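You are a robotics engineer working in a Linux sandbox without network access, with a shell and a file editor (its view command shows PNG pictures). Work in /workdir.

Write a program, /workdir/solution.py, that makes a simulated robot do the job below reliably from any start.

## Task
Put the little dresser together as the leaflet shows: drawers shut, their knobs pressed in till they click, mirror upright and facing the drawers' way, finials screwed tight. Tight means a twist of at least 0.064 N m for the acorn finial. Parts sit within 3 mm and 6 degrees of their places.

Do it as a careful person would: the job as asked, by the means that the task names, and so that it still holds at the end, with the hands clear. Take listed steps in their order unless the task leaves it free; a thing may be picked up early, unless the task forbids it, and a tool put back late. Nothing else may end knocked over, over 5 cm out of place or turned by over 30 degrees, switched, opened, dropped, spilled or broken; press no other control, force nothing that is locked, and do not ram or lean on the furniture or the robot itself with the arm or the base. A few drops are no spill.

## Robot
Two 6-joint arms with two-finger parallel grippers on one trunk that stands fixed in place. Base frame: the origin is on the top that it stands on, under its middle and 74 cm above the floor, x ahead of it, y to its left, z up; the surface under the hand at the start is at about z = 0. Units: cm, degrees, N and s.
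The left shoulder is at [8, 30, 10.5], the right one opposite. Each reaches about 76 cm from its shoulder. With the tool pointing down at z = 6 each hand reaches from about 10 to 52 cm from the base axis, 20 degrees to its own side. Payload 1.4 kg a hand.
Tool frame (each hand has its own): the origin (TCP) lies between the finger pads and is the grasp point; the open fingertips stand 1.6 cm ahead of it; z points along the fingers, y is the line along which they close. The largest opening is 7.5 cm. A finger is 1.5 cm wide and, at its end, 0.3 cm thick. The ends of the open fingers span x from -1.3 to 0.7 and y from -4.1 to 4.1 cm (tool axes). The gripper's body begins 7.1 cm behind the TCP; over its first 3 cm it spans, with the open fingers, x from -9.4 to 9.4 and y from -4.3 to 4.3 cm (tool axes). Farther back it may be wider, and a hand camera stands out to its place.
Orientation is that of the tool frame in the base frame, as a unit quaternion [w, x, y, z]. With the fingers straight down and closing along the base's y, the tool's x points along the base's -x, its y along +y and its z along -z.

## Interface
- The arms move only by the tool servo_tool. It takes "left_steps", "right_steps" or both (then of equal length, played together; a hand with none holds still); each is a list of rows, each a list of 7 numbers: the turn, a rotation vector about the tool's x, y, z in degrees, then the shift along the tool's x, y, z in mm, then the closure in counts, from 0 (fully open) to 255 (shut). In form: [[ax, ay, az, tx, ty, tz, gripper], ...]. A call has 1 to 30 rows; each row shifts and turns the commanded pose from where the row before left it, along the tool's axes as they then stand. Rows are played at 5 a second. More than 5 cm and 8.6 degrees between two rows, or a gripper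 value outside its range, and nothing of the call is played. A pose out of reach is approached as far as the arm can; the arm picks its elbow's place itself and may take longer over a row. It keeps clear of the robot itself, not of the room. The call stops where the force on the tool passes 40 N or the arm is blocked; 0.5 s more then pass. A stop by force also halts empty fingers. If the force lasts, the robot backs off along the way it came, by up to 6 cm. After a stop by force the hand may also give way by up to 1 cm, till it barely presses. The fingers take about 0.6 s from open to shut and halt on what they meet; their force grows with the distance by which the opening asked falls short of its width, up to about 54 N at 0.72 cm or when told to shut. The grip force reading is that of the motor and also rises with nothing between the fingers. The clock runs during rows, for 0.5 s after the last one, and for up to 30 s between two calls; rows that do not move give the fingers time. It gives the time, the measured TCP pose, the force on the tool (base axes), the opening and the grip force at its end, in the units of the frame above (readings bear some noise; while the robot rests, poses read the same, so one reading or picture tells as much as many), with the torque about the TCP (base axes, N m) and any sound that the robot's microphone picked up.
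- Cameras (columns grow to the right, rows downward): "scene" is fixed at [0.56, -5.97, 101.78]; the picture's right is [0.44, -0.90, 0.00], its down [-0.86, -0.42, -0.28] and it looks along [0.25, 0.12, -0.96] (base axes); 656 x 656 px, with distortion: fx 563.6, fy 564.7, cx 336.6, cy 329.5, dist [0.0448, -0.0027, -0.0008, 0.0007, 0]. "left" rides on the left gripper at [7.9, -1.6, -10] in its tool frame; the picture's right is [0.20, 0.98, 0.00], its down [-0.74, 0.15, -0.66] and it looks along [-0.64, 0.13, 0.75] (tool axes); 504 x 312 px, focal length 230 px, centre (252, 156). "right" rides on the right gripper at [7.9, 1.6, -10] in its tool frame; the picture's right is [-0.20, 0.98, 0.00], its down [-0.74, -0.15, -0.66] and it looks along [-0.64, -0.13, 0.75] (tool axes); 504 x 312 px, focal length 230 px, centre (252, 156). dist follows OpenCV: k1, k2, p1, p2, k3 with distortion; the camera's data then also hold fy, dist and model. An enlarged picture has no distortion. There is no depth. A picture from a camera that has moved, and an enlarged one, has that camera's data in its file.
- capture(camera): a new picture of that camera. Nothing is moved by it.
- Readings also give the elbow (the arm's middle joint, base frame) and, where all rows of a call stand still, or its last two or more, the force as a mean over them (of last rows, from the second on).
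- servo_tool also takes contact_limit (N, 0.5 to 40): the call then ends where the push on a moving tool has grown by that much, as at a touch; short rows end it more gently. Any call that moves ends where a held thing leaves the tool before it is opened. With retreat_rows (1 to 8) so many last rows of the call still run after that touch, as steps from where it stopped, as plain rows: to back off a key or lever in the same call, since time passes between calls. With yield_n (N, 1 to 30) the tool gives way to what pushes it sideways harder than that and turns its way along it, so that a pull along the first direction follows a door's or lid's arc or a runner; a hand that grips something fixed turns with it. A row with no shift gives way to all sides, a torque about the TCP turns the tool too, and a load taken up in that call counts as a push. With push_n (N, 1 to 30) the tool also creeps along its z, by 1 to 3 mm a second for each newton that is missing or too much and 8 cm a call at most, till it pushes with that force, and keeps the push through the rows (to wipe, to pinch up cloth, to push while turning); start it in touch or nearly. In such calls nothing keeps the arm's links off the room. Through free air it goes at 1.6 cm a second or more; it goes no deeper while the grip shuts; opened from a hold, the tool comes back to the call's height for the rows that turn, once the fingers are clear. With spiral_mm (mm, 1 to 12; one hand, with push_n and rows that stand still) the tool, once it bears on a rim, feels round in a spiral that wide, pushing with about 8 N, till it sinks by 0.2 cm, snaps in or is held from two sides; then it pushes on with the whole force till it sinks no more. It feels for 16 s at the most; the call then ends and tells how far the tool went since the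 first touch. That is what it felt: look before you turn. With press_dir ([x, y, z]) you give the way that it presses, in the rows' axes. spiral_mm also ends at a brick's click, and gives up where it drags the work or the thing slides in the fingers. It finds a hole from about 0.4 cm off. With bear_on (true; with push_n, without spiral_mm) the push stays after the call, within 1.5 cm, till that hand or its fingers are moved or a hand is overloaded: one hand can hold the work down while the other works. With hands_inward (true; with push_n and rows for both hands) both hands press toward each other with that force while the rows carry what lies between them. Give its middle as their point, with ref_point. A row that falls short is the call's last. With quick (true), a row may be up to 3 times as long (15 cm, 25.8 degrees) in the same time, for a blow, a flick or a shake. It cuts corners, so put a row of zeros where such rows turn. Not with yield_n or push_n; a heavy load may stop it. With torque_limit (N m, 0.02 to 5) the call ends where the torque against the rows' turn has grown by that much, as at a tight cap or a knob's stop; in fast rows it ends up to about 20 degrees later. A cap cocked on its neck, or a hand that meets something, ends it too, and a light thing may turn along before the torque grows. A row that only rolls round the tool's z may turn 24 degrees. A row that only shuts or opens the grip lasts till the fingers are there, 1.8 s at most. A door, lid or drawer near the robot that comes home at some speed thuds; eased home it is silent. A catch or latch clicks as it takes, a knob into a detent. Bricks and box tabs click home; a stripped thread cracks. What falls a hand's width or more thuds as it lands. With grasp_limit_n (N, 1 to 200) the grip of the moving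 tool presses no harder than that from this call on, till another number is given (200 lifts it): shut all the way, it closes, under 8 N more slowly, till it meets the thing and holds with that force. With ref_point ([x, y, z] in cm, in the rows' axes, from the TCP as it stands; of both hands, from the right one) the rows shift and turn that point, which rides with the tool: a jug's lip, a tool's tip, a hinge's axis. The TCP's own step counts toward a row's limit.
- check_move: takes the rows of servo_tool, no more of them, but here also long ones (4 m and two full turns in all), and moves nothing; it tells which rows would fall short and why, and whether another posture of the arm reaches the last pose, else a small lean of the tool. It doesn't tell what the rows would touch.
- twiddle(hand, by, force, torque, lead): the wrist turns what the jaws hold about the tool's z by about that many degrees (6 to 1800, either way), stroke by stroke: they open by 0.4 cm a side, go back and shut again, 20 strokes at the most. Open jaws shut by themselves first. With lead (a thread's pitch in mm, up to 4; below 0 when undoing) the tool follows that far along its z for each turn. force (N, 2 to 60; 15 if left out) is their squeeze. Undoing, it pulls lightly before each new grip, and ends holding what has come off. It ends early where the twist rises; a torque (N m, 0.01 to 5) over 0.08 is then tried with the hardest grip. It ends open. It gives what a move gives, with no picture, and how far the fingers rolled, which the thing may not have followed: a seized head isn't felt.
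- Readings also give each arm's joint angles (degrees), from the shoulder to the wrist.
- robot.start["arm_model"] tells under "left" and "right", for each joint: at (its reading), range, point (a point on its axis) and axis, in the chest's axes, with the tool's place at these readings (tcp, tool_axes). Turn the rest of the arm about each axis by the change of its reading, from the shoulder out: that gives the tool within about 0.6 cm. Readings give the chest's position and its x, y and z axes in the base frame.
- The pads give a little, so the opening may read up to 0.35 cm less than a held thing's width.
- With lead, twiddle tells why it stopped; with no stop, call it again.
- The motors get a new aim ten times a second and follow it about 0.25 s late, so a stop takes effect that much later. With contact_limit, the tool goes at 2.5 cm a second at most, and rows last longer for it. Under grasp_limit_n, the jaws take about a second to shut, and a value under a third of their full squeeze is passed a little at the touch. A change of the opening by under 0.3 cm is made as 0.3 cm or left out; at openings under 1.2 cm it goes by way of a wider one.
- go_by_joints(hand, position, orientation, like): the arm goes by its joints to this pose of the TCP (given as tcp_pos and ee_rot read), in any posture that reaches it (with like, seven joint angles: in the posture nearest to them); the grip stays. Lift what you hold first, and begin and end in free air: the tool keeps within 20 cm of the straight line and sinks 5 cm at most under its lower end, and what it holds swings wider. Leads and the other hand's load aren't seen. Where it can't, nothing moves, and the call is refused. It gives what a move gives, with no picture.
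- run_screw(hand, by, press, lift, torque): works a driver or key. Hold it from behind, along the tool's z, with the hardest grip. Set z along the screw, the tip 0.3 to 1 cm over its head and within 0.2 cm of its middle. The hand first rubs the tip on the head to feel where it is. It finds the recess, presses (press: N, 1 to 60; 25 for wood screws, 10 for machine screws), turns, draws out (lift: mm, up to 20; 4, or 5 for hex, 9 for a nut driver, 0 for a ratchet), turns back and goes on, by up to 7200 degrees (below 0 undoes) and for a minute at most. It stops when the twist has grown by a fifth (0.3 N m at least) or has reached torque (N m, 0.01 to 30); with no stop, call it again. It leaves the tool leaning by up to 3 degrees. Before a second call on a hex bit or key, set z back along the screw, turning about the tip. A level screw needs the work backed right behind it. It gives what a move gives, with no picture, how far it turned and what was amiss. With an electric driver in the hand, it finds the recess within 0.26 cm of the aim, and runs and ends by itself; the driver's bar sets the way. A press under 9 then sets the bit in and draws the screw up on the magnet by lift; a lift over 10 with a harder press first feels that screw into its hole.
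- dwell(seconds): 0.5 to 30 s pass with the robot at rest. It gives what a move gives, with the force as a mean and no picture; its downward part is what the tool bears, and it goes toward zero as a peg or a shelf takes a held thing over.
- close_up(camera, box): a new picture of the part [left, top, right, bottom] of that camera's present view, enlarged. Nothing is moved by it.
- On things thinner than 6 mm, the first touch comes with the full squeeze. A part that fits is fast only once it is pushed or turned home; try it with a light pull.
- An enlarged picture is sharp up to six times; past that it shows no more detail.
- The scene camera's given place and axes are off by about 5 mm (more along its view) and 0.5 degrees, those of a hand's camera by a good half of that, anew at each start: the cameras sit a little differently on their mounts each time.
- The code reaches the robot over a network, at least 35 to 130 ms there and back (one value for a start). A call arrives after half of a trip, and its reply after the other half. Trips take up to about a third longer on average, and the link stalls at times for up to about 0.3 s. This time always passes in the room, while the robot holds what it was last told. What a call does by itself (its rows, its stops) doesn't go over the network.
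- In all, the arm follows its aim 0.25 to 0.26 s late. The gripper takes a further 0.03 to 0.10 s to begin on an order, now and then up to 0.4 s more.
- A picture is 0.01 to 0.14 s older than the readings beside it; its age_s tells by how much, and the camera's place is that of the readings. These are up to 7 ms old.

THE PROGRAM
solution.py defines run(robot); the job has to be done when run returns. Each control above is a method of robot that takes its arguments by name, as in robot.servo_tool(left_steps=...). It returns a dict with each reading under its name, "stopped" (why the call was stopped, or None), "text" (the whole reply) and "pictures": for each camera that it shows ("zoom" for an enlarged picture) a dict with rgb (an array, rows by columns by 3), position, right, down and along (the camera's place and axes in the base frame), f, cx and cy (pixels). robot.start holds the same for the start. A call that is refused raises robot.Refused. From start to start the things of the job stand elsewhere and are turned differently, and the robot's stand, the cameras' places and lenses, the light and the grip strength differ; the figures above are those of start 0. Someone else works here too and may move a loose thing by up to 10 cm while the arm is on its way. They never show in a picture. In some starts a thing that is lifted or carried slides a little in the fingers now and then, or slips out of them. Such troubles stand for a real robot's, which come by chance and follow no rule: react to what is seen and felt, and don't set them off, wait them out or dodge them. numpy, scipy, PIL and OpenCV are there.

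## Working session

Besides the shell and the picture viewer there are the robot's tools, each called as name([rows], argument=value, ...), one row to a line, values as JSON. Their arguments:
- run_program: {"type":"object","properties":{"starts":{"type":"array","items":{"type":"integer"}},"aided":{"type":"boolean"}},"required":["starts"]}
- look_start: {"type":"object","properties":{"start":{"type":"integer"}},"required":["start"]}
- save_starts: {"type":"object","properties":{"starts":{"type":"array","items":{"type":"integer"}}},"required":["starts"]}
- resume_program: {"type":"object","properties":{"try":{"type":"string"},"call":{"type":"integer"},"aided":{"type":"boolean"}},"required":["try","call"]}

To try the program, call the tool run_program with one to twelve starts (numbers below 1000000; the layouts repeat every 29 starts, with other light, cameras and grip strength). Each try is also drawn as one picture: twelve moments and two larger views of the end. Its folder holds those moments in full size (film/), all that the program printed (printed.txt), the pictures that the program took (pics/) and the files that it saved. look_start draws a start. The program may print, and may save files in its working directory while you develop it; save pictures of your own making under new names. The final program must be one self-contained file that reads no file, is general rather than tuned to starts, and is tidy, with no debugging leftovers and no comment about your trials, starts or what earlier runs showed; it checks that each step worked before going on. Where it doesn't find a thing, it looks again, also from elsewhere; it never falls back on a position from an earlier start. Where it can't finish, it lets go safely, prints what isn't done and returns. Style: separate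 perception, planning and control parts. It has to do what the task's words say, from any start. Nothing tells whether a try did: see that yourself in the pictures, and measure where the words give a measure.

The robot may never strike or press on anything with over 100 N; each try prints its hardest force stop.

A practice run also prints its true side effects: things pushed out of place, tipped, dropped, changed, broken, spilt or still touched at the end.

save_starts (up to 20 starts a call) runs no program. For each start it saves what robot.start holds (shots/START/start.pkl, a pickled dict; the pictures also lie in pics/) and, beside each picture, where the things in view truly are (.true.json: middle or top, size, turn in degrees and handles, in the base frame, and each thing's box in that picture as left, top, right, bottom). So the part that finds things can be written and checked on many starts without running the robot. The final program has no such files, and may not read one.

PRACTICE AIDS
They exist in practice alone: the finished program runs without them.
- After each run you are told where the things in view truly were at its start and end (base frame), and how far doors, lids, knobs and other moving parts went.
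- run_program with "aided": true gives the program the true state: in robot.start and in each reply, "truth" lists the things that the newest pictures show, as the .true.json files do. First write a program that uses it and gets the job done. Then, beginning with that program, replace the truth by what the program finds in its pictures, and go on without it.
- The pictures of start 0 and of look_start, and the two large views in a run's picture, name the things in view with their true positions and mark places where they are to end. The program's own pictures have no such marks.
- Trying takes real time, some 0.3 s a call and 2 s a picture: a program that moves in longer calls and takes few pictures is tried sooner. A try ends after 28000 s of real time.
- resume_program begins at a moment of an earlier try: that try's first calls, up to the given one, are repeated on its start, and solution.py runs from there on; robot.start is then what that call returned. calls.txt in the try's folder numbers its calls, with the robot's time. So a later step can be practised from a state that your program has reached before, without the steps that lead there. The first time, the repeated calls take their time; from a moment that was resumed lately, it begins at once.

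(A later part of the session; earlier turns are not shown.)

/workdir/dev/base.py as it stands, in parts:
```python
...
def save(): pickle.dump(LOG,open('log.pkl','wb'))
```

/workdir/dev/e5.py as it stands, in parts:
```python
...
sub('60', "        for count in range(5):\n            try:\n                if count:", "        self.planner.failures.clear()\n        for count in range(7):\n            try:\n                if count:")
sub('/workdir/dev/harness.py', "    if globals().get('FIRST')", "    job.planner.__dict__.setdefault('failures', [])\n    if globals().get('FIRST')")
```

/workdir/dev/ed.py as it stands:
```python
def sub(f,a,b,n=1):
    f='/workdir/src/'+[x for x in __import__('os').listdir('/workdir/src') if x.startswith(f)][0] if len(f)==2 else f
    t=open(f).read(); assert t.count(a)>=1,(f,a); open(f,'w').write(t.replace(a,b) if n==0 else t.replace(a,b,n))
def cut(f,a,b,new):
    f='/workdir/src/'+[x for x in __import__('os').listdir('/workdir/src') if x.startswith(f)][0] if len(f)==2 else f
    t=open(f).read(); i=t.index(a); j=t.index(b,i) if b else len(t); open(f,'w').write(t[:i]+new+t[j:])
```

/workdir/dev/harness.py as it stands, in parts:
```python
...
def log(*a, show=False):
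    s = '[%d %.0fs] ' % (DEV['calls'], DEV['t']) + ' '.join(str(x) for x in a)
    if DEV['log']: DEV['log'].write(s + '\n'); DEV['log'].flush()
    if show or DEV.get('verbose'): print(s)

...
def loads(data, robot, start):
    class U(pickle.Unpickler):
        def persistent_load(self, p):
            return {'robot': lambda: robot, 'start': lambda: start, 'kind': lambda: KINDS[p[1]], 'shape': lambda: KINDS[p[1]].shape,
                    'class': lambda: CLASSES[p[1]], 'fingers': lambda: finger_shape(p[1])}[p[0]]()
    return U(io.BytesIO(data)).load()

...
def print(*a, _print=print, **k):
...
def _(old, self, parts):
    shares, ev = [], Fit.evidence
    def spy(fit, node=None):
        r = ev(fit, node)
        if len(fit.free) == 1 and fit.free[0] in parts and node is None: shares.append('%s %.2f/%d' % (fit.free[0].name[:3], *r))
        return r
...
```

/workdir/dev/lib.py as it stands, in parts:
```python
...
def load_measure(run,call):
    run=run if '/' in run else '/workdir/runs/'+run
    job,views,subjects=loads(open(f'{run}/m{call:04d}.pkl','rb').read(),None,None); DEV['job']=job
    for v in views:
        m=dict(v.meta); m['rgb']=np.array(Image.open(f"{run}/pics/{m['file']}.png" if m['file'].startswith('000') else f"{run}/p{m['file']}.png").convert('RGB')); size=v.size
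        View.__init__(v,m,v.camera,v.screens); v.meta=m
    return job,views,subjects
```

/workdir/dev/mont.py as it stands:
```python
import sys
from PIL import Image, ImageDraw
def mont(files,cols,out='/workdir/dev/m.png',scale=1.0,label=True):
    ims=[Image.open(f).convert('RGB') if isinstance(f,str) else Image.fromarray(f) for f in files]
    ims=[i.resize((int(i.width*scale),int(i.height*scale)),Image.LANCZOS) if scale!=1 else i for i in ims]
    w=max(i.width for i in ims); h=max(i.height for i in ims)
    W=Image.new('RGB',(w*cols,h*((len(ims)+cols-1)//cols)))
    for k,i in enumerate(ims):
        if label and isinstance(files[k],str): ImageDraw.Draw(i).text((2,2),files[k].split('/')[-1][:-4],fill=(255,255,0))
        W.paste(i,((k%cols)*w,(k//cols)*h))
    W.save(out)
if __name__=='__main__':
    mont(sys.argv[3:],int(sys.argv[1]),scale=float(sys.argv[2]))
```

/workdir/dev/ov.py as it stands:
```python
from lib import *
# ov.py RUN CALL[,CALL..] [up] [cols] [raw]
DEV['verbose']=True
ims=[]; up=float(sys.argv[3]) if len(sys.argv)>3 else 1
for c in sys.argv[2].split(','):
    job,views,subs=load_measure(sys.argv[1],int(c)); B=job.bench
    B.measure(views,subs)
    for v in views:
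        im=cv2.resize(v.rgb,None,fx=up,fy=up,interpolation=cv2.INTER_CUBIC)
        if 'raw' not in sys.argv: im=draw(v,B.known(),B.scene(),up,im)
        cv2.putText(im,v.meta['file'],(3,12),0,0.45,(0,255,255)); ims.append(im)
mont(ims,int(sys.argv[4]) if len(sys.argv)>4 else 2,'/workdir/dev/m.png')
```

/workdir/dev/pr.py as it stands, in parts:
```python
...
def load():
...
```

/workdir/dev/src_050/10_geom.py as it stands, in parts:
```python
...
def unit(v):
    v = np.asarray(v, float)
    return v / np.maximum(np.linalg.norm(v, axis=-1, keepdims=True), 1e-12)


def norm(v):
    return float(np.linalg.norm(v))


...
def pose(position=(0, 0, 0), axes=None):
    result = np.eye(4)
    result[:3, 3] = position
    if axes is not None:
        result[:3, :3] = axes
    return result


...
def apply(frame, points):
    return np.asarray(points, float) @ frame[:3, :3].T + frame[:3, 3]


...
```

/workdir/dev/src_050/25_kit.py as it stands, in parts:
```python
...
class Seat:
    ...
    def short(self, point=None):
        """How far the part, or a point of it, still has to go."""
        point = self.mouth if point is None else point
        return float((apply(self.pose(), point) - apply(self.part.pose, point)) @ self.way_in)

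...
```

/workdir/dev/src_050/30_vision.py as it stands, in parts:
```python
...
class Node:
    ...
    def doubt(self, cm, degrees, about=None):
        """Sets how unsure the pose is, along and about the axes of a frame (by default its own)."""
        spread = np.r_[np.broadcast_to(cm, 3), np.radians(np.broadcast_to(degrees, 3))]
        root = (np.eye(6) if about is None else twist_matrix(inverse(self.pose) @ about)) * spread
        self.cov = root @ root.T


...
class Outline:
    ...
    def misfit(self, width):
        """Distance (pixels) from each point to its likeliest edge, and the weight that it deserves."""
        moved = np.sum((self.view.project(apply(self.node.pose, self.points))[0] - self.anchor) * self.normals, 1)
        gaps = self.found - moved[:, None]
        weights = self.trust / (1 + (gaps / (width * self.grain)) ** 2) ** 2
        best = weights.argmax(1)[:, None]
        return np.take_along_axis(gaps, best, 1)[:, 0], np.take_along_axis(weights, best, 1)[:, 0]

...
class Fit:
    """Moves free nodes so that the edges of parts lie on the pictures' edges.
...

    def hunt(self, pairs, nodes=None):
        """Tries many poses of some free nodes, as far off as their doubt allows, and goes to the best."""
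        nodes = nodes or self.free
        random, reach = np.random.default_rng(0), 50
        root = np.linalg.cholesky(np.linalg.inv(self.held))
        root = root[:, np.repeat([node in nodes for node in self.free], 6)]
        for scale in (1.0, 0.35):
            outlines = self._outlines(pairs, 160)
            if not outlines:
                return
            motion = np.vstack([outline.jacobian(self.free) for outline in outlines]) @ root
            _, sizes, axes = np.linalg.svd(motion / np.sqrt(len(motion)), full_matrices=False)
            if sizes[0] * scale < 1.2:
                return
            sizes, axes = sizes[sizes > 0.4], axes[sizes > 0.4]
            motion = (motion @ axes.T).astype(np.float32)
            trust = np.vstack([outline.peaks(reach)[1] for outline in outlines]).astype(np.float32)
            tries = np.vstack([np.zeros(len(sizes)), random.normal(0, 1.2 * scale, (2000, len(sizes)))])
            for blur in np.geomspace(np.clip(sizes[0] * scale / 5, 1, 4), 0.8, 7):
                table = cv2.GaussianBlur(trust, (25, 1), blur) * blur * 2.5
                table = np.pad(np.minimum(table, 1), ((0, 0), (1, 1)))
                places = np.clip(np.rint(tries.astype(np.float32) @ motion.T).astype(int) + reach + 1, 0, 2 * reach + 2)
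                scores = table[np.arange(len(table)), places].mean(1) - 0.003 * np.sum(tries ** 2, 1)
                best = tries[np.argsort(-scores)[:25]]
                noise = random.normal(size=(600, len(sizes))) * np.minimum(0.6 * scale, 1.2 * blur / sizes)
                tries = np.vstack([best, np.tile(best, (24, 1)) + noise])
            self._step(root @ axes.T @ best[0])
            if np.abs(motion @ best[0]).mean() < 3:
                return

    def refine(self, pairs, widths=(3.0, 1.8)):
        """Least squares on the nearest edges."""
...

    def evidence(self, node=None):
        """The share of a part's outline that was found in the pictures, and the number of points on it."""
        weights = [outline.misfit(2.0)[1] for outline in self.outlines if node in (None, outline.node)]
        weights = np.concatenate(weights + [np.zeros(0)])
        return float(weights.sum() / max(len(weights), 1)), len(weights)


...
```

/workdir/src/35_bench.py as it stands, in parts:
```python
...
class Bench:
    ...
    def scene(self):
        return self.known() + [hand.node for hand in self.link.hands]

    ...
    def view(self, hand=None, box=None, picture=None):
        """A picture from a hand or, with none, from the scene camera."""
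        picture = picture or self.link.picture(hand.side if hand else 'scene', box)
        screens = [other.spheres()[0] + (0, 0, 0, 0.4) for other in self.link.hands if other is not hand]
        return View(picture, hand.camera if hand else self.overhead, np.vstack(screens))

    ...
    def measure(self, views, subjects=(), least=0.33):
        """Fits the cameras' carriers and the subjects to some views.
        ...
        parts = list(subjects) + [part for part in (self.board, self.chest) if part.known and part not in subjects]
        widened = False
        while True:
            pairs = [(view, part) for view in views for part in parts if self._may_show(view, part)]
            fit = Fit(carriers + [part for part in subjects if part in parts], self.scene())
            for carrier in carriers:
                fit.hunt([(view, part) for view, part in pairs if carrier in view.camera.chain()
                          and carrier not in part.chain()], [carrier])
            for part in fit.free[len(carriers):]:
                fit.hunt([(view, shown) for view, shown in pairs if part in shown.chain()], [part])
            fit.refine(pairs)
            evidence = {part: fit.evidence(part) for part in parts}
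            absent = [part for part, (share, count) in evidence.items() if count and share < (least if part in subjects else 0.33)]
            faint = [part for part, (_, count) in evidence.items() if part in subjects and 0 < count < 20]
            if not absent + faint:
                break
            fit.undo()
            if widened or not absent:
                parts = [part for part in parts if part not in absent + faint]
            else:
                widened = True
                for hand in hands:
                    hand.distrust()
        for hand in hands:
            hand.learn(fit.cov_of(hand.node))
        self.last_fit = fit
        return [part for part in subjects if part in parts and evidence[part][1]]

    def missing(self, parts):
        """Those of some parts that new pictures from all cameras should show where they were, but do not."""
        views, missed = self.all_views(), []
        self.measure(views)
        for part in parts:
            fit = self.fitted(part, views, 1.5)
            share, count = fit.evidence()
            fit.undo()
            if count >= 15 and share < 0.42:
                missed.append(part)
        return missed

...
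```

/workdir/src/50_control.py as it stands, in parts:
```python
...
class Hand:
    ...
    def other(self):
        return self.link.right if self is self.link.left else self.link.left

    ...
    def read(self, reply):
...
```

```bash
cd /workdir/dev; cat > s11.py <<'EOF'
from lib import *
import re
def cases(runs,most=3):
    for r in runs:
        T={}
        for l in open(r+'/truth.txt'):
            c,t,x=json.loads(l); T[c]=x
        calls=[int(m[1]) for m in re.finditer(r'\[(\d+) \S+\s+check finial in (-0\.\d+)',open(r+'/log.txt').read())]
        groups=[]
        for c in calls:
            if not groups or c-groups[-1][-1]>60: groups.append([])
            groups[-1].append(c)
        for g in groups:
            for c in g[:1]+g[1:][-1:]:
                x=T.get(c,[]); f=[a for a in x if 'finial' in a[0] and a[1][2]>22.9]; p=[a for a in x if 'post' in a[0]]
                if not(f and len(p)==2): continue
                P=np.array([a[1][:2] for a in p]); d=P[0]-P[1]; d/=norm(d); F=np.array(max(f,key=lambda a:a[1][2])[1][:2])
                yield r,c,min((F-s for s in (P[0]+0.5*d,P[1]-0.5*d)),key=norm)
if __name__=='__main__':
  E=[]
  for r,c,true in cases(sorted(glob.glob('/workdir/runs/050_start*'))):
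    job,views,subj=load_measure(r,c); b=job.bench; h=[h for h in job.link.hands if h.load][0]; s=job.seat
    wv=[v for v in views if v.camera is h.other.camera]
    if not wv: continue
    ray=unit((s.entry-h.other.camera.pose[:3,3])*(1,1,0))[:2]; side=np.array([-ray[1],ray[0]])
    def err(): e=(h.load.middle-apply(s.base.pose,(0,0,12)))[:2]-true; return e@ray,e@side
    b.measure(views,subj); e0=err(); out=[]
    for n in (s.base,h.load): n.doubt(1.0,1.0,pose(s.entry))
    fit=Fit([s.base,h.load],b.scene()); pairs=[(v,p) for v in wv for p in (s.base,h.load)]; fit.refine(pairs); fit.refine(pairs); e1=err()
    E.append((*e0,*e1)); print(r[-7:],c,h.side[0],'ray',ray.round(1),'far %.0f'%norm(s.entry-h.other.camera.pose[:3,3]),'joint %.2f %.2f  watcher %.2f %.2f'%E[-1],'ev %.2f %.2f'%(fit.evidence(s.base)[0],fit.evidence(h.load)[0]))
  print(np.mean(E,0),np.std(E,0))
EOF
python3 s11.py; grep -n "def finial_shape" -A8 ../src/20_shapes.py;  grep -n "def post_shape" -A12 ../src/20_shapes.py; grep -n "def doubt" -A10 ../src/10_geom.py
```

```text
start17 820 r ray [-0.4 -0.9] far 18 joint -0.05 -0.04  watcher -0.45 -0.04 ev 0.56 0.75
start17 824 r ray [-0.4 -0.9] far 19 joint -0.08 0.01  watcher -0.58 -0.01 ev 0.59 0.72
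_start2 610 l ray [0.6 0.8] far 23 joint 0.11 0.02  watcher -0.67 -0.02 ev 0.75 0.80
_start2 613 l ray [0.6 0.8] far 23 joint 0.03 0.04  watcher -0.63 -0.00 ev 0.78 0.79
_start2 869 r ray [ 0.2 -1. ] far 19 joint -0.02 -0.12  watcher -0.26 -0.11 ev 0.72 0.73
_start2 874 r ray [ 0.2 -1. ] far 19 joint 0.05 -0.09  watcher -0.15 -0.07 ev 0.75 0.72
start20 572 r ray [-0.3 -1. ] far 19 joint -0.03 0.03  watcher -0.26 0.03 ev 0.76 0.73
start20 581 r ray [-0.3 -1. ] far 19 joint -0.08 0.01  watcher -0.28 0.01 ev 0.73 0.73
start20 805 r ray [ 0.7 -0.7] far 23 joint 0.02 -0.21  watcher 0.22 -0.13 ev 0.74 0.38
start20 825 r ray [ 0.7 -0.7] far 23 joint 0.06 -0.05  watcher -0.52 -0.02 ev 0.76 0.75
start21 645 l ray [0.6 0.8] far 23 joint 0.07 0.00  watcher -0.29 -0.03 ev 0.73 0.83
start21 655 l ray [0.6 0.8] far 23 joint 0.10 0.06  watcher -0.25 0.04 ev 0.72 0.85
start21 840 r ray [-0.3 -1. ] far 18 joint 0.03 -0.02  watcher 0.01 -0.03 ev 0.82 0.71
start21 843 r ray [-0.3 -1. ] far 18 joint 0.04 -0.02  watcher -0.02 -0.03 ev 0.82 0.71
start23 623 l ray [0.7 0.7] far 27 joint 0.06 0.03  watcher -0.35 0.01 ev 0.72 0.74
start23 715 l ray [0.7 0.7] far 27 joint 0.06 -0.00  watcher -0.55 -0.03 ev 0.69 0.75
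start23 900 r ray [ 0.4 -0.9] far 18 joint 0.04 0.04  watcher -0.18 0.05 ev 0.71 0.64
start23 905 r ray [ 0.4 -0.9] far 18 joint 0.09 0.02  watcher -0.13 0.04 ev 0.72 0.63
start25 599 r ray [ 0.1 -1. ] far 18 joint -0.04 -0.27  watcher -0.05 -0.23 ev 0.75 0.38
start25 634 r ray [ 0.1 -1. ] far 19 joint -0.07 -0.24  watcher -0.47 -0.25 ev 0.75 0.31
start25 815 r ray [ 0.8 -0.5] far 19 joint -0.15 0.00  watcher -0.51 0.01 ev 0.66 0.82
start25 826 r ray [ 0.8 -0.5] far 19 joint 0.04 -0.07  watcher -0.31 -0.08 ev 0.70 0.80
start26 747 l ray [0.6 0.8] far 23 joint -0.05 0.06  watcher -0.74 0.01 ev 0.72 0.80
start26 1036 r ray [ 0.8 -0.6] far 18 joint -0.54 -0.05  watcher -0.69 -0.04 ev 0.65 0.84
start26 1093 r ray [ 0.8 -0.6] far 18 joint -0.20 0.03  watcher -0.31 0.03 ev 0.70 0.81
start27 692 l ray [0.6 0.8] far 19 joint -0.65 0.29  watcher -0.74 0.24 ev 0.63 0.19
start27 725 l ray [0.6 0.8] far 19 joint -0.90 0.03  watcher -0.73 0.03 ev 0.64 0.79
start27 816 l ray [-0.4  0.9] far 17 joint -0.02 0.02  watcher 0.41 -0.00 ev 0.48 0.82
start27 936 l ray [-0.5  0.9] far 17 joint 0.06 0.01  watcher -0.03 -0.00 ev 0.45 0.86
start27 1207 r ray [ 0.5 -0.8] far 22 joint 0.18 0.33  watcher -0.21 0.04 ev 0.70 0.73
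start27 1223 r ray [ 0.5 -0.8] far 23 joint 0.04 0.00  watcher -0.31 -0.02 ev 0.72 0.75
start28 600 l ray [-0.4  0.9] far 18 joint -0.02 0.04  watcher -0.26 0.04 ev 0.61 0.84
start28 826 r ray [ 0.5 -0.9] far 22 joint -0.07 -0.33  watcher -1.15 -0.31 ev 0.63 0.28
start28 926 r ray [ 0.5 -0.9] far 22 joint -0.18 -0.30  watcher -0.67 -0.29 ev 0.60 0.39
_start9 636 r ray [ 0.8 -0.6] far 18 joint -0.04 0.02  watcher -0.16 0.02 ev 0.63 0.75
_start9 646 r ray [ 0.8 -0.6] far 18 joint -0.03 0.02  watcher -0.18 0.02 ev 0.64 0.73
_start9 887 r ray [ 0.4 -0.9] far 17 joint -0.07 -0.31  watcher -0.11 -0.33 ev 0.25 0.21
_start9 980 r ray [ 0.3 -0.9] far 18 joint 0.00 -0.02  watcher -0.19 -0.00 ev 0.70 0.55
[-0.06 -0.03 -0.34 -0.04] [0.21 0.13 0.3  0.11]
77:def finial_shape():
78-    profile = [(0.91, 0), (0.9, 0.19), (0.68, 0.59), (0.92, 1.22), (1.2, 1.6), (1.2, 2.37), (0.81, 3.0), (0.2, 3.4)]
79-    return Shape(lathe(profile, CREAM, sides=24, smooth=True) + lathe([(0.34, -4e-3), (0.34, 0)], DARK, sides=12))
80-
81-
82-def board_shape():
83-    pieces = box(span(36.0), span(15.0), (0, 0.6), CORK) + box((14.95, 27.0), (-11.5, -7.5), (0.6, 2.38), WOOD)
84-    for side in (-1, 1):
85-        pieces += box(span(5.0, 23.5), (-2.5 + side * 0.51, -2.5 + side * 1.48), (0.6, 1.38), WOOD)
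40:def post_shape():
41-    pieces = box(span(0.6), span(0.6), (0, 2.03), WOOD)
42-    for heights in ((2.03, 4.12), (10.25, 14.45)):
43-        pieces += box(span(0.79), span(0.79), heights, TEAL)
44-    pieces += lathe([(0.78, 4.12), (0.48, 4.63), (0.77, 5.42), (0.81, 5.73), (0.7, 7.09), (0.51, 9.3), (0.71, 9.64),
45-                     (0.53, 9.99), (0.58, 10.25)], TEAL, sides=12, smooth=True)
46-    pieces += lathe([(0.3, 14.45), (0.3, 15.37), (0.2, 15.5)], STEEL, sides=12)
47-    pieces += box((0.79, 1.8), span(0.66), (11.36, 11.7), BRASS)
48-    for side in (-1, 1):
49-        cheek = np.array([(0.32, 11.7), (0.66, 11.7), (0.75, 12.85), (0.55, 12.85), (0.32, 12.45)]) * (side, 1)
50-        pieces += prism(cheek, 0, 0.79, 1.8, BRASS)
51-    return Shape(pieces)
52-
```

```bash
cd /workdir; python3 - <<'EOF'
import glob,re,json
for r in sorted(glob.glob('/workdir/runs/048_start*')+glob.glob('/workdir/runs/050_start*')):
    T={}
    for l in open(r+'/truth.txt'):
        c,t,x=json.loads(l); T[c]=x
    for m in re.finditer(r'measure (\d) (finial ev \S+) mv \S+ (post ev \S+).*\n\[(\d+) \S+\s+check finial in (\S+) tip \S+ aside (\[.*?\])',open(r+'/log.txt').read()):
        if float(m[5])>0.45 or 0.1<float(m[5])<0.35:
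            print(r[-11:],m[4],m[2],m[3],'in',m[5],m[6],[(a[1][2],a[3]) for a in T.get(int(m[4]),[]) if 'finial' in a[0] and a[1][2]>22])
EOF
```

```text
048_start11 826 finial ev 0.63/236 post ev 0.58/229 in 0.13 [-0.01  0.2   0.  ] [(23.4, 0), (24.4, 1)]
048_start11 910 finial ev 0.82/221 post ev 0.64/215 in 0.12 [-0.08 -0.38  0.  ] [(23.4, 0), (24.4, 0)]
048_start11 925 finial ev 0.76/224 post ev 0.59/183 in 0.51 [-0.03  0.29  0.  ] [(23.4, 0), (24.0, 1)]
048_start12 845 finial ev 0.59/224 post ev 0.51/324 in 0.59 [-0.17  0.1  -0.  ] [(24.4, 2), (23.4, 0)]
048_start17 654 finial ev 0.51/293 post ev 0.69/199 in 0.70 [ 0.01  0.14 -0.  ] [(24.0, 1)]
048_start17 893 finial ev 0.65/265 post ev 0.54/194 in 0.63 [-0.2   0.49 -0.  ] [(23.4, 1), (24.0, 0)]
048_start17 900 finial ev 0.59/224 post ev 0.61/145 in 0.53 [-0.09  0.22 -0.  ] [(23.4, 0), (24.1, 3)]
048_start17 931 finial ev 0.52/241 post ev 0.71/116 in 0.57 [-0.13  0.37 -0.  ] [(23.4, 0), (24.0, 1)]
050_start17 831 finial ev 0.54/248 post ev 0.67/192 in 0.32 [ 0.07 -0.41  0.  ] [(23.4, 0), (24.0, 0)]
/050_start2 879 finial ev 0.51/263 post ev 0.62/273 in 0.59 [ 0.01  0.03 -0.  ] [(24.0, 1), (23.4, 0)]
050_start26 1098 finial ev 0.78/323 post ev 0.54/210 in 0.32 [0.12 0.16 0.  ] [(23.4, 0), (24.0, 1)]
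050_start27 729 finial ev 0.81/281 post ev 0.48/267 in 0.73 [-0.43  0.14  0.  ] [(23.4, 5)]
050_start27 920 finial ev 0.78/278 post ev 0.49/200 in 0.15 [-0.13  0.02  0.  ] [(24.0, 0)]
050_start27 927 finial ev 0.78/275 post ev 0.50/218 in 0.18 [0.   0.02 0.  ] [(24.1, 1)]
050_start27 1228 finial ev 0.71/244 post ev 0.68/309 in 0.34 [0.02 0.02 0.  ] [(23.4, 0), (24.0, 1)]
050_start28 858 finial ev 0.53/264 post ev 0.76/241 in 0.17 [-0.18  0.09  0.  ] [(24.4, 1), (23.4, 1)]
050_start28 906 finial ev 0.58/267 post ev 0.74/259 in 0.12 [-0.09  0.46  0.  ] [(24.4, 1), (23.4, 1)]
050_start28 931 finial ev 0.58/257 post ev 0.70/230 in 0.49 [-0.08  0.25  0.  ] [(24.0, 1), (23.4, 0)]
/050_start9 651 finial ev 0.64/246 post ev 0.58/318 in 0.53 [ 0.05 -0.04  0.  ] [(24.0, 0)]
/050_start9 896 finial ev 0.69/274 post ev 0.55/248 in 0.16 [-0.02  0.03  0.  ] [(23.4, 0), (24.4, 2)]
/050_start9 920 finial ev 0.72/252 post ev 0.55/254 in 0.14 [-0.01 -0.21  0.  ] [(23.4, 0), (24.4, 1)]
```

```bash
cd /workdir/dev; python3 ov.py 050_start28 826 1 2 | tail -1; cp m.png m2.png; python3 ov.py 050_start25 634 1 2 | tail -1; python3 -c "
from PIL import Image; import numpy as np
a,b=[np.array(Image.open(f).convert('RGB')) for f in ('m.png','m2.png')]; Image.fromarray(np.vstack([a,b])).save('m.png')"
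```

```text
[0 0s]   measure 2 finial ev 0.58/261 mv 0.16/0.6 post ev 0.71/297 mv 0.01/0.3 chest ev 0.00/0 mv 0.00/0.1 ABSENT post ev 0.00/0 mv 0.01/0.1 ABSENT mirror ev 0.00/0 mv 0.01/0.1 ABSENT hands 0.12/0.3 0.17/0.5 cpu 2.0
[0 0s]   measure 2 finial ev 0.61/309 mv 0.07/0.0 post ev 0.71/249 mv 0.03/0.1 chest ev 0.00/0 mv 0.04/0.1 ABSENT post ev 0.72/33 mv 0.05/0.1 mirror ev 0.54/424 mv 0.05/0.1 hands 0.02/0.0 0.07/0.1 cpu 0.7
```

View /workdir/dev/m.png

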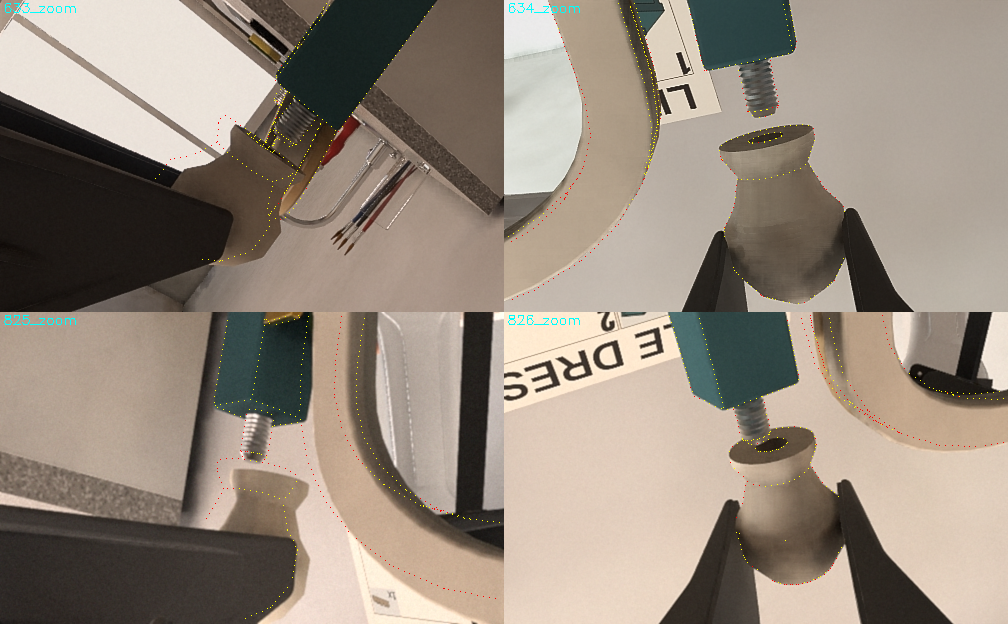

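```bash
cd /workdir/dev; cat > e57.py <<'EOF'
from ed import *
sub('30', '''    def hunt(self, pairs, nodes=None):
        """Tries many poses of some free nodes, as far off as their doubt allows, and goes to the best."""''', '''    def hunt(self, pairs, nodes=None, boldness=1.0):
        """Tries many poses of some free nodes, as far off as their doubt times boldness allows, and goes to the best."""''')
sub('30', "        root = root[:, np.repeat([node in nodes for node in self.free], 6)]", "        root = boldness * root[:, np.repeat([node in nodes for node in self.free], 6)]")
sub('35', """            for part in fit.free[len(carriers):]:
""", """            for hand in hands:
                crossing = [(view, part) for view, part in pairs if (view.camera is hand.camera) != (part is hand.load)]
                if len(hands) > 1 and hand.load in parts:
                    fit.hunt(crossing, [hand.node], BOLD)
            for part in fit.free[len(carriers):]:
""")
EOF
python3 e57.py; cat > s12.py <<'EOF'
import lib
from s11 import *
C=list(cases(sorted(glob.glob('/workdir/runs/050_start*')+glob.glob('/workdir/runs/048_start*'))))
C+= [('/workdir/runs/'+r,c,None) for r,c in (('048_start12',845),('048_start17',654),('048_start17',893),('048_start17',931),('050_start2',879),('050_start27',920),('050_start27',927),('050_start9',651),('050_start28',931),('048_start11',925))]
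part=int(sys.argv[1]); Bs=[float(a) for a in sys.argv[2:]]; E=[]
for r,c,true in C[part::2]:
    row=[]
    for B in Bs:
        lib.BOLD=B
        job,views,subj=load_measure(r,c); b=job.bench; h=[h for h in job.link.hands if h.load][0]; s=job.seat
        b.measure(views,subj); f=b.last_fit
        ev=[o.misfit(2.0)[1].mean() for o in f.outlines if o.node is h.load and o.view.camera is not h.camera]
        row+=[s.depth-s.short() if true is None else norm((h.load.middle-apply(s.base.pose,(0,0,12)))[:2]-true),np.mean(ev) if ev else np.nan]
    if true is None or max(row[::2])>0.22: print(r[-11:],c,'IN' if true is None else '',np.array(row))
    if true is not None: E.append(row)
print(len(E),np.nanmean(E,0))
EOF
(python3 s12.py 0 0.01 1 2.5 4 > /tmp/a.txt 2>&1 & python3 s12.py 1 0.01 1 2.5 4 > /tmp/b.txt 2>&1; wait); cat /tmp/a.txt /tmp/b.txt
```

```text
048_start12 833  [0.55 0.22 0.46 0.35 0.65 0.24 0.47 0.33]
048_start17 864  [0.34 0.24 0.34 0.24 0.34 0.24 0.34 0.24]
/048_start7 844  [0.31 0.67 0.47 0.68 0.3  0.68 0.32 0.71]
050_start25 599  [0.28 0.37 0.34 0.32 0.28 0.38 0.25 0.38]
050_start27 725  [0.9  0.79 0.89 0.79 0.9  0.79 0.9  0.79]
050_start28 826  [0.33 0.21 0.05 0.71 0.33 0.21 0.33 0.21]
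/050_start9 887  [0.32 0.17 0.18 0.2  0.18 0.2  0.32 0.17]
048_start12 845 IN [0.59 0.25 0.59 0.27 0.59 0.27 0.59 0.26]
048_start17 893 IN [0.63 0.53 0.63 0.54 0.63 0.54 0.66 0.53]
/050_start2 879 IN [0.59 0.23 0.38 0.77 0.38 0.77 0.38 0.77]
050_start27 927 IN [0.18 0.8  0.17 0.79 0.17 0.81 0.17 0.81]
050_start28 931 IN [0.49 0.3  0.49 0.31 0.48 0.31 0.49 0.3 ]
38 [0.14 0.61 0.13 0.64 0.14 0.64 0.14 0.64]
048_start11 921  [0.26 0.8  0.26 0.78 0.26 0.76 0.26 0.79]
048_start12 841  [0.6  0.16 0.59 0.2  0.61 0.15 0.59 0.2 ]
048_start17 927  [0.25 0.06 0.25 0.05 0.24 0.06 0.25 0.06]
050_start25 634  [0.25 0.32 0.25 0.31 0.05 0.69 0.05 0.69]
050_start26 1036  [0.54 0.82 0.53 0.82 0.06 0.82 0.54 0.82]
050_start27 692  [0.71 0.18 0.72 0.17 0.74 0.74 0.74 0.74]
050_start27 1207  [0.37 0.17 0.09 0.63 0.09 0.61 0.09 0.63]
050_start28 926  [0.35 0.25 0.35 0.25 0.28 0.73 0.14 0.74]
048_start17 654 IN [0.7  0.28 0.69 0.27 0.42 0.71 0.42 0.71]
048_start17 931 IN [0.57 0.12 0.56 0.12 0.57 0.12 0.6  0.18]
050_start27 920 IN [0.15 0.82 0.22 0.83 0.23 0.83 0.28 0.84]
/050_start9 651 IN [0.53 0.35 0.36 0.73 0.4  0.72 0.36 0.73]
048_start11 925 IN [0.51 0.72 0.51 0.73 0.51 0.72 0.51 0.71]
38 [0.14 0.62 0.13 0.64 0.12 0.68 0.12 0.68]
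```

```bash
cd /workdir/dev; cat > e58.py <<'EOF'
from ed import *
sub('30', '''    def hunt(self, pairs, nodes=None, boldness=1.0):
        """Tries many poses of some free nodes, as far off as their doubt times boldness allows, and goes to the best."""''', '''    def hunt(self, pairs, nodes=None):
        """Tries many poses of some free nodes, as far off as their doubt allows, and goes to the best."""''')
sub('30', "boldness * root[", "root[")
sub('35', """            for hand in hands:
                crossing = [(view, part) for view, part in pairs if (view.camera is hand.camera) != (part is hand.load)]
                if len(hands) > 1 and hand.load in parts:
                    fit.hunt(crossing, [hand.node], BOLD)
""", "")
sub('35', """            fit.refine(pairs)
            evidence = {""", """            fit.refine(pairs)
            for hand in hands:
                self._triangulate(fit, hand, pairs)
            evidence = {""")
sub('35', """    def missing(self, parts):""", """    def _triangulate(self, fit, hand, pairs):
        \"\"\"A hand's camera tells depth poorly. If the other camera does not see its load where the fit has it, this mends that.\"\"\"
        views = [view for view, part in pairs if part is hand.load and view.camera is not hand.camera]
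        share, count = fit.evidence(hand.load, views)
        if count < 30 or share > GATE:
            return
        before, frames, cov = fit.evidence()[0], [node.local for node in fit.free], hand.node.cov
        sight = unit(apply(hand.load.local, hand.load.shape.middle) - hand.camera.local[:3, 3])
        hand.node.cov = cov + block_diag(LOS ** 2 * np.outer(sight, sight) + ISO ** 2 * np.eye(3), np.zeros((3, 3)))
        Fit([hand.node], self.scene()).hunt([(view, hand.load) for view in views])
        hand.node.cov = cov
        fit.refine(pairs)
        if fit.evidence()[0] < before:
            for node, frame in zip(fit.free, frames):
                node.local = frame
            fit.refine(pairs, (1.8,))

    def missing(self, parts):""")
sub('30', '''    def evidence(self, node=None):
        """The share of a part's outline that was found in the pictures, and the number of points on it."""
        weights = [outline.misfit(2.0)[1] for outline in self.outlines if node in (None, outline.node)]
''', '''    def evidence(self, node=None, views=None):
        """The share of a part's outline that was found in the pictures, or in some of them, and the number of points on it."""
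        weights = [outline.misfit(2.0)[1] for outline in self.outlines
                   if node in (None, outline.node) and (views is None or outline.view in views)]
''')
sub('/workdir/dev/harness.py','''    def spy(fit, node=None):
        r = ev(fit, node)''','''    def spy(fit, node=None, *a):
        r = ev(fit, node, *a)''')
EOF
python3 e58.py; sed -i 's/lib.BOLD=B/lib.GATE,lib.LOS,lib.ISO=B/; s/Bs=\[float(a) for a in sys.argv\[2:\]\]/Bs=[eval(a) for a in sys.argv[2:]]/' s12.py; A="0,0,0 .55,.35,.1 .6,.35,.2"; (python3 s12.py 0 $A > /tmp/a.txt 2>&1 & python3 s12.py 1 $A > /tmp/b.txt 2>&1; wait); cat /tmp/a.txt /tmp/b.txt
```

```text
048_start12 833  [0.55 0.22 0.03 0.85 0.03 0.85]
048_start17 864  [0.34 0.24 0.34 0.22 0.34 0.22]
/048_start7 844  [0.31 0.67 0.31 0.67 0.31 0.67]
050_start25 599  [0.28 0.37 0.05 0.73 0.29 0.37]
050_start27 725  [0.9  0.79 0.9  0.79 0.9  0.79]
050_start28 826  [0.33 0.21 0.05 0.71 0.33 0.2 ]
/050_start9 887  [0.32 0.17 0.33 0.19 0.33 0.19]
048_start12 845 IN [0.59 0.25 0.59 0.26 0.59 0.26]
048_start17 893 IN [0.63 0.53 0.63 0.54 0.63 0.53]
/050_start2 879 IN [0.59 0.23 0.38 0.77 0.38 0.77]
050_start27 927 IN [0.18 0.8  0.18 0.8  0.18 0.8 ]
050_start28 931 IN [0.49 0.3  0.37 0.61 0.37 0.63]
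38 [0.14 0.61 0.11 0.69 0.13 0.62]
048_start11 921  [0.26 0.8  0.26 0.8  0.26 0.8 ]
048_start12 841  [0.6  0.16 0.59 0.17 0.59 0.17]
048_start17 927  [0.25 0.06 0.11 0.62 0.26 0.05]
050_start25 634  [0.25 0.32 0.05 0.69 0.25 0.31]
050_start26 1036  [0.54 0.82 0.54 0.82 0.54 0.82]
050_start27 692  [0.71 0.18 0.61 0.73 0.64 0.73]
050_start27 1207  [0.37 0.17 0.14 0.59 0.32 0.72]
050_start28 926  [0.35 0.25 0.14 0.73 0.13 0.74]
048_start17 654 IN [0.7  0.28 0.42 0.71 0.42 0.71]
048_start17 931 IN [0.57 0.12 0.57 0.12 0.57 0.12]
050_start27 920 IN [0.15 0.82 0.15 0.82 0.15 0.82]
/050_start9 651 IN [0.53 0.35 0.36 0.75 0.53 0.33]
048_start11 925 IN [0.51 0.72 0.51 0.72 0.51 0.72]
38 [0.14 0.62 0.12 0.69 0.13 0.67]
```

```bash
cd /workdir/dev; grep -n "GATE\|LOS\b\|ISO\b" ../src/*.py; sed -i 's/share > GATE/share > 0.55/; s/LOS \*\* 2/0.35 ** 2/; s/ISO \*\* 2/0.1 ** 2/' ../src/35_bench.py; cat ov.py; for a in "048_start17 864" "050_start9 887" "048_start12 841"; do python3 ov.py $a 1 2 | tail -1 | cut -c1-150; cp m.png /tmp/o_${a##* }.png; done; python3 -c "
from PIL import Image; import numpy as np
Image.fromarray(np.vstack([np.array(Image.open(f'/tmp/o_{c}.png').convert('RGB')) for c in (864,887,841)])).save('m.png')"
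```

```text
../src/35_bench.py:211:        if count < 30 or share > GATE:
../src/35_bench.py:215:        hand.node.cov = cov + block_diag(LOS ** 2 * np.outer(sight, sight) + ISO ** 2 * np.eye(3), np.zeros((3, 3)))
from lib import *
# ov.py RUN CALL[,CALL..] [up] [cols] [raw]
DEV['verbose']=True
ims=[]; up=float(sys.argv[3]) if len(sys.argv)>3 else 1
for c in sys.argv[2].split(','):
    job,views,subs=load_measure(sys.argv[1],int(c)); B=job.bench
    B.measure(views,subs)
    for v in views:
        im=cv2.resize(v.rgb,None,fx=up,fy=up,interpolation=cv2.INTER_CUBIC)
        if 'raw' not in sys.argv: im=draw(v,B.known(),B.scene(),up,im)
        cv2.putText(im,v.meta['file'],(3,12),0,0.45,(0,255,255)); ims.append(im)
mont(ims,int(sys.argv[4]) if len(sys.argv)>4 else 2,'/workdir/dev/m.png')
[0 0s]   measure 2 finial ev 0.57/265 mv 0.15/0.5 post ev 0.52/285 mv 0.02/0.2 chest ev 0.00/0 mv 0.01/0.1 ABSENT post ev 0.00/0 mv 0.02/0.1 ABSENT mi
[0 0s]   measure 2 finial ev 0.59/272 mv 0.27/0.6 post ev 0.54/294 mv 0.06/0.4 chest ev 0.00/0 mv 0.04/0.2 ABSENT post ev 0.00/0 mv 0.04/0.2 ABSENT mi
[0 0s]   measure 2 finial ev 0.52/194 mv 0.13/0.2 post ev 0.45/438 mv 0.04/0.0 chest ev 0.00/0 mv 0.04/0.0 ABSENT post ev 0.00/0 mv 0.03/0.0 ABSENT mi
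```

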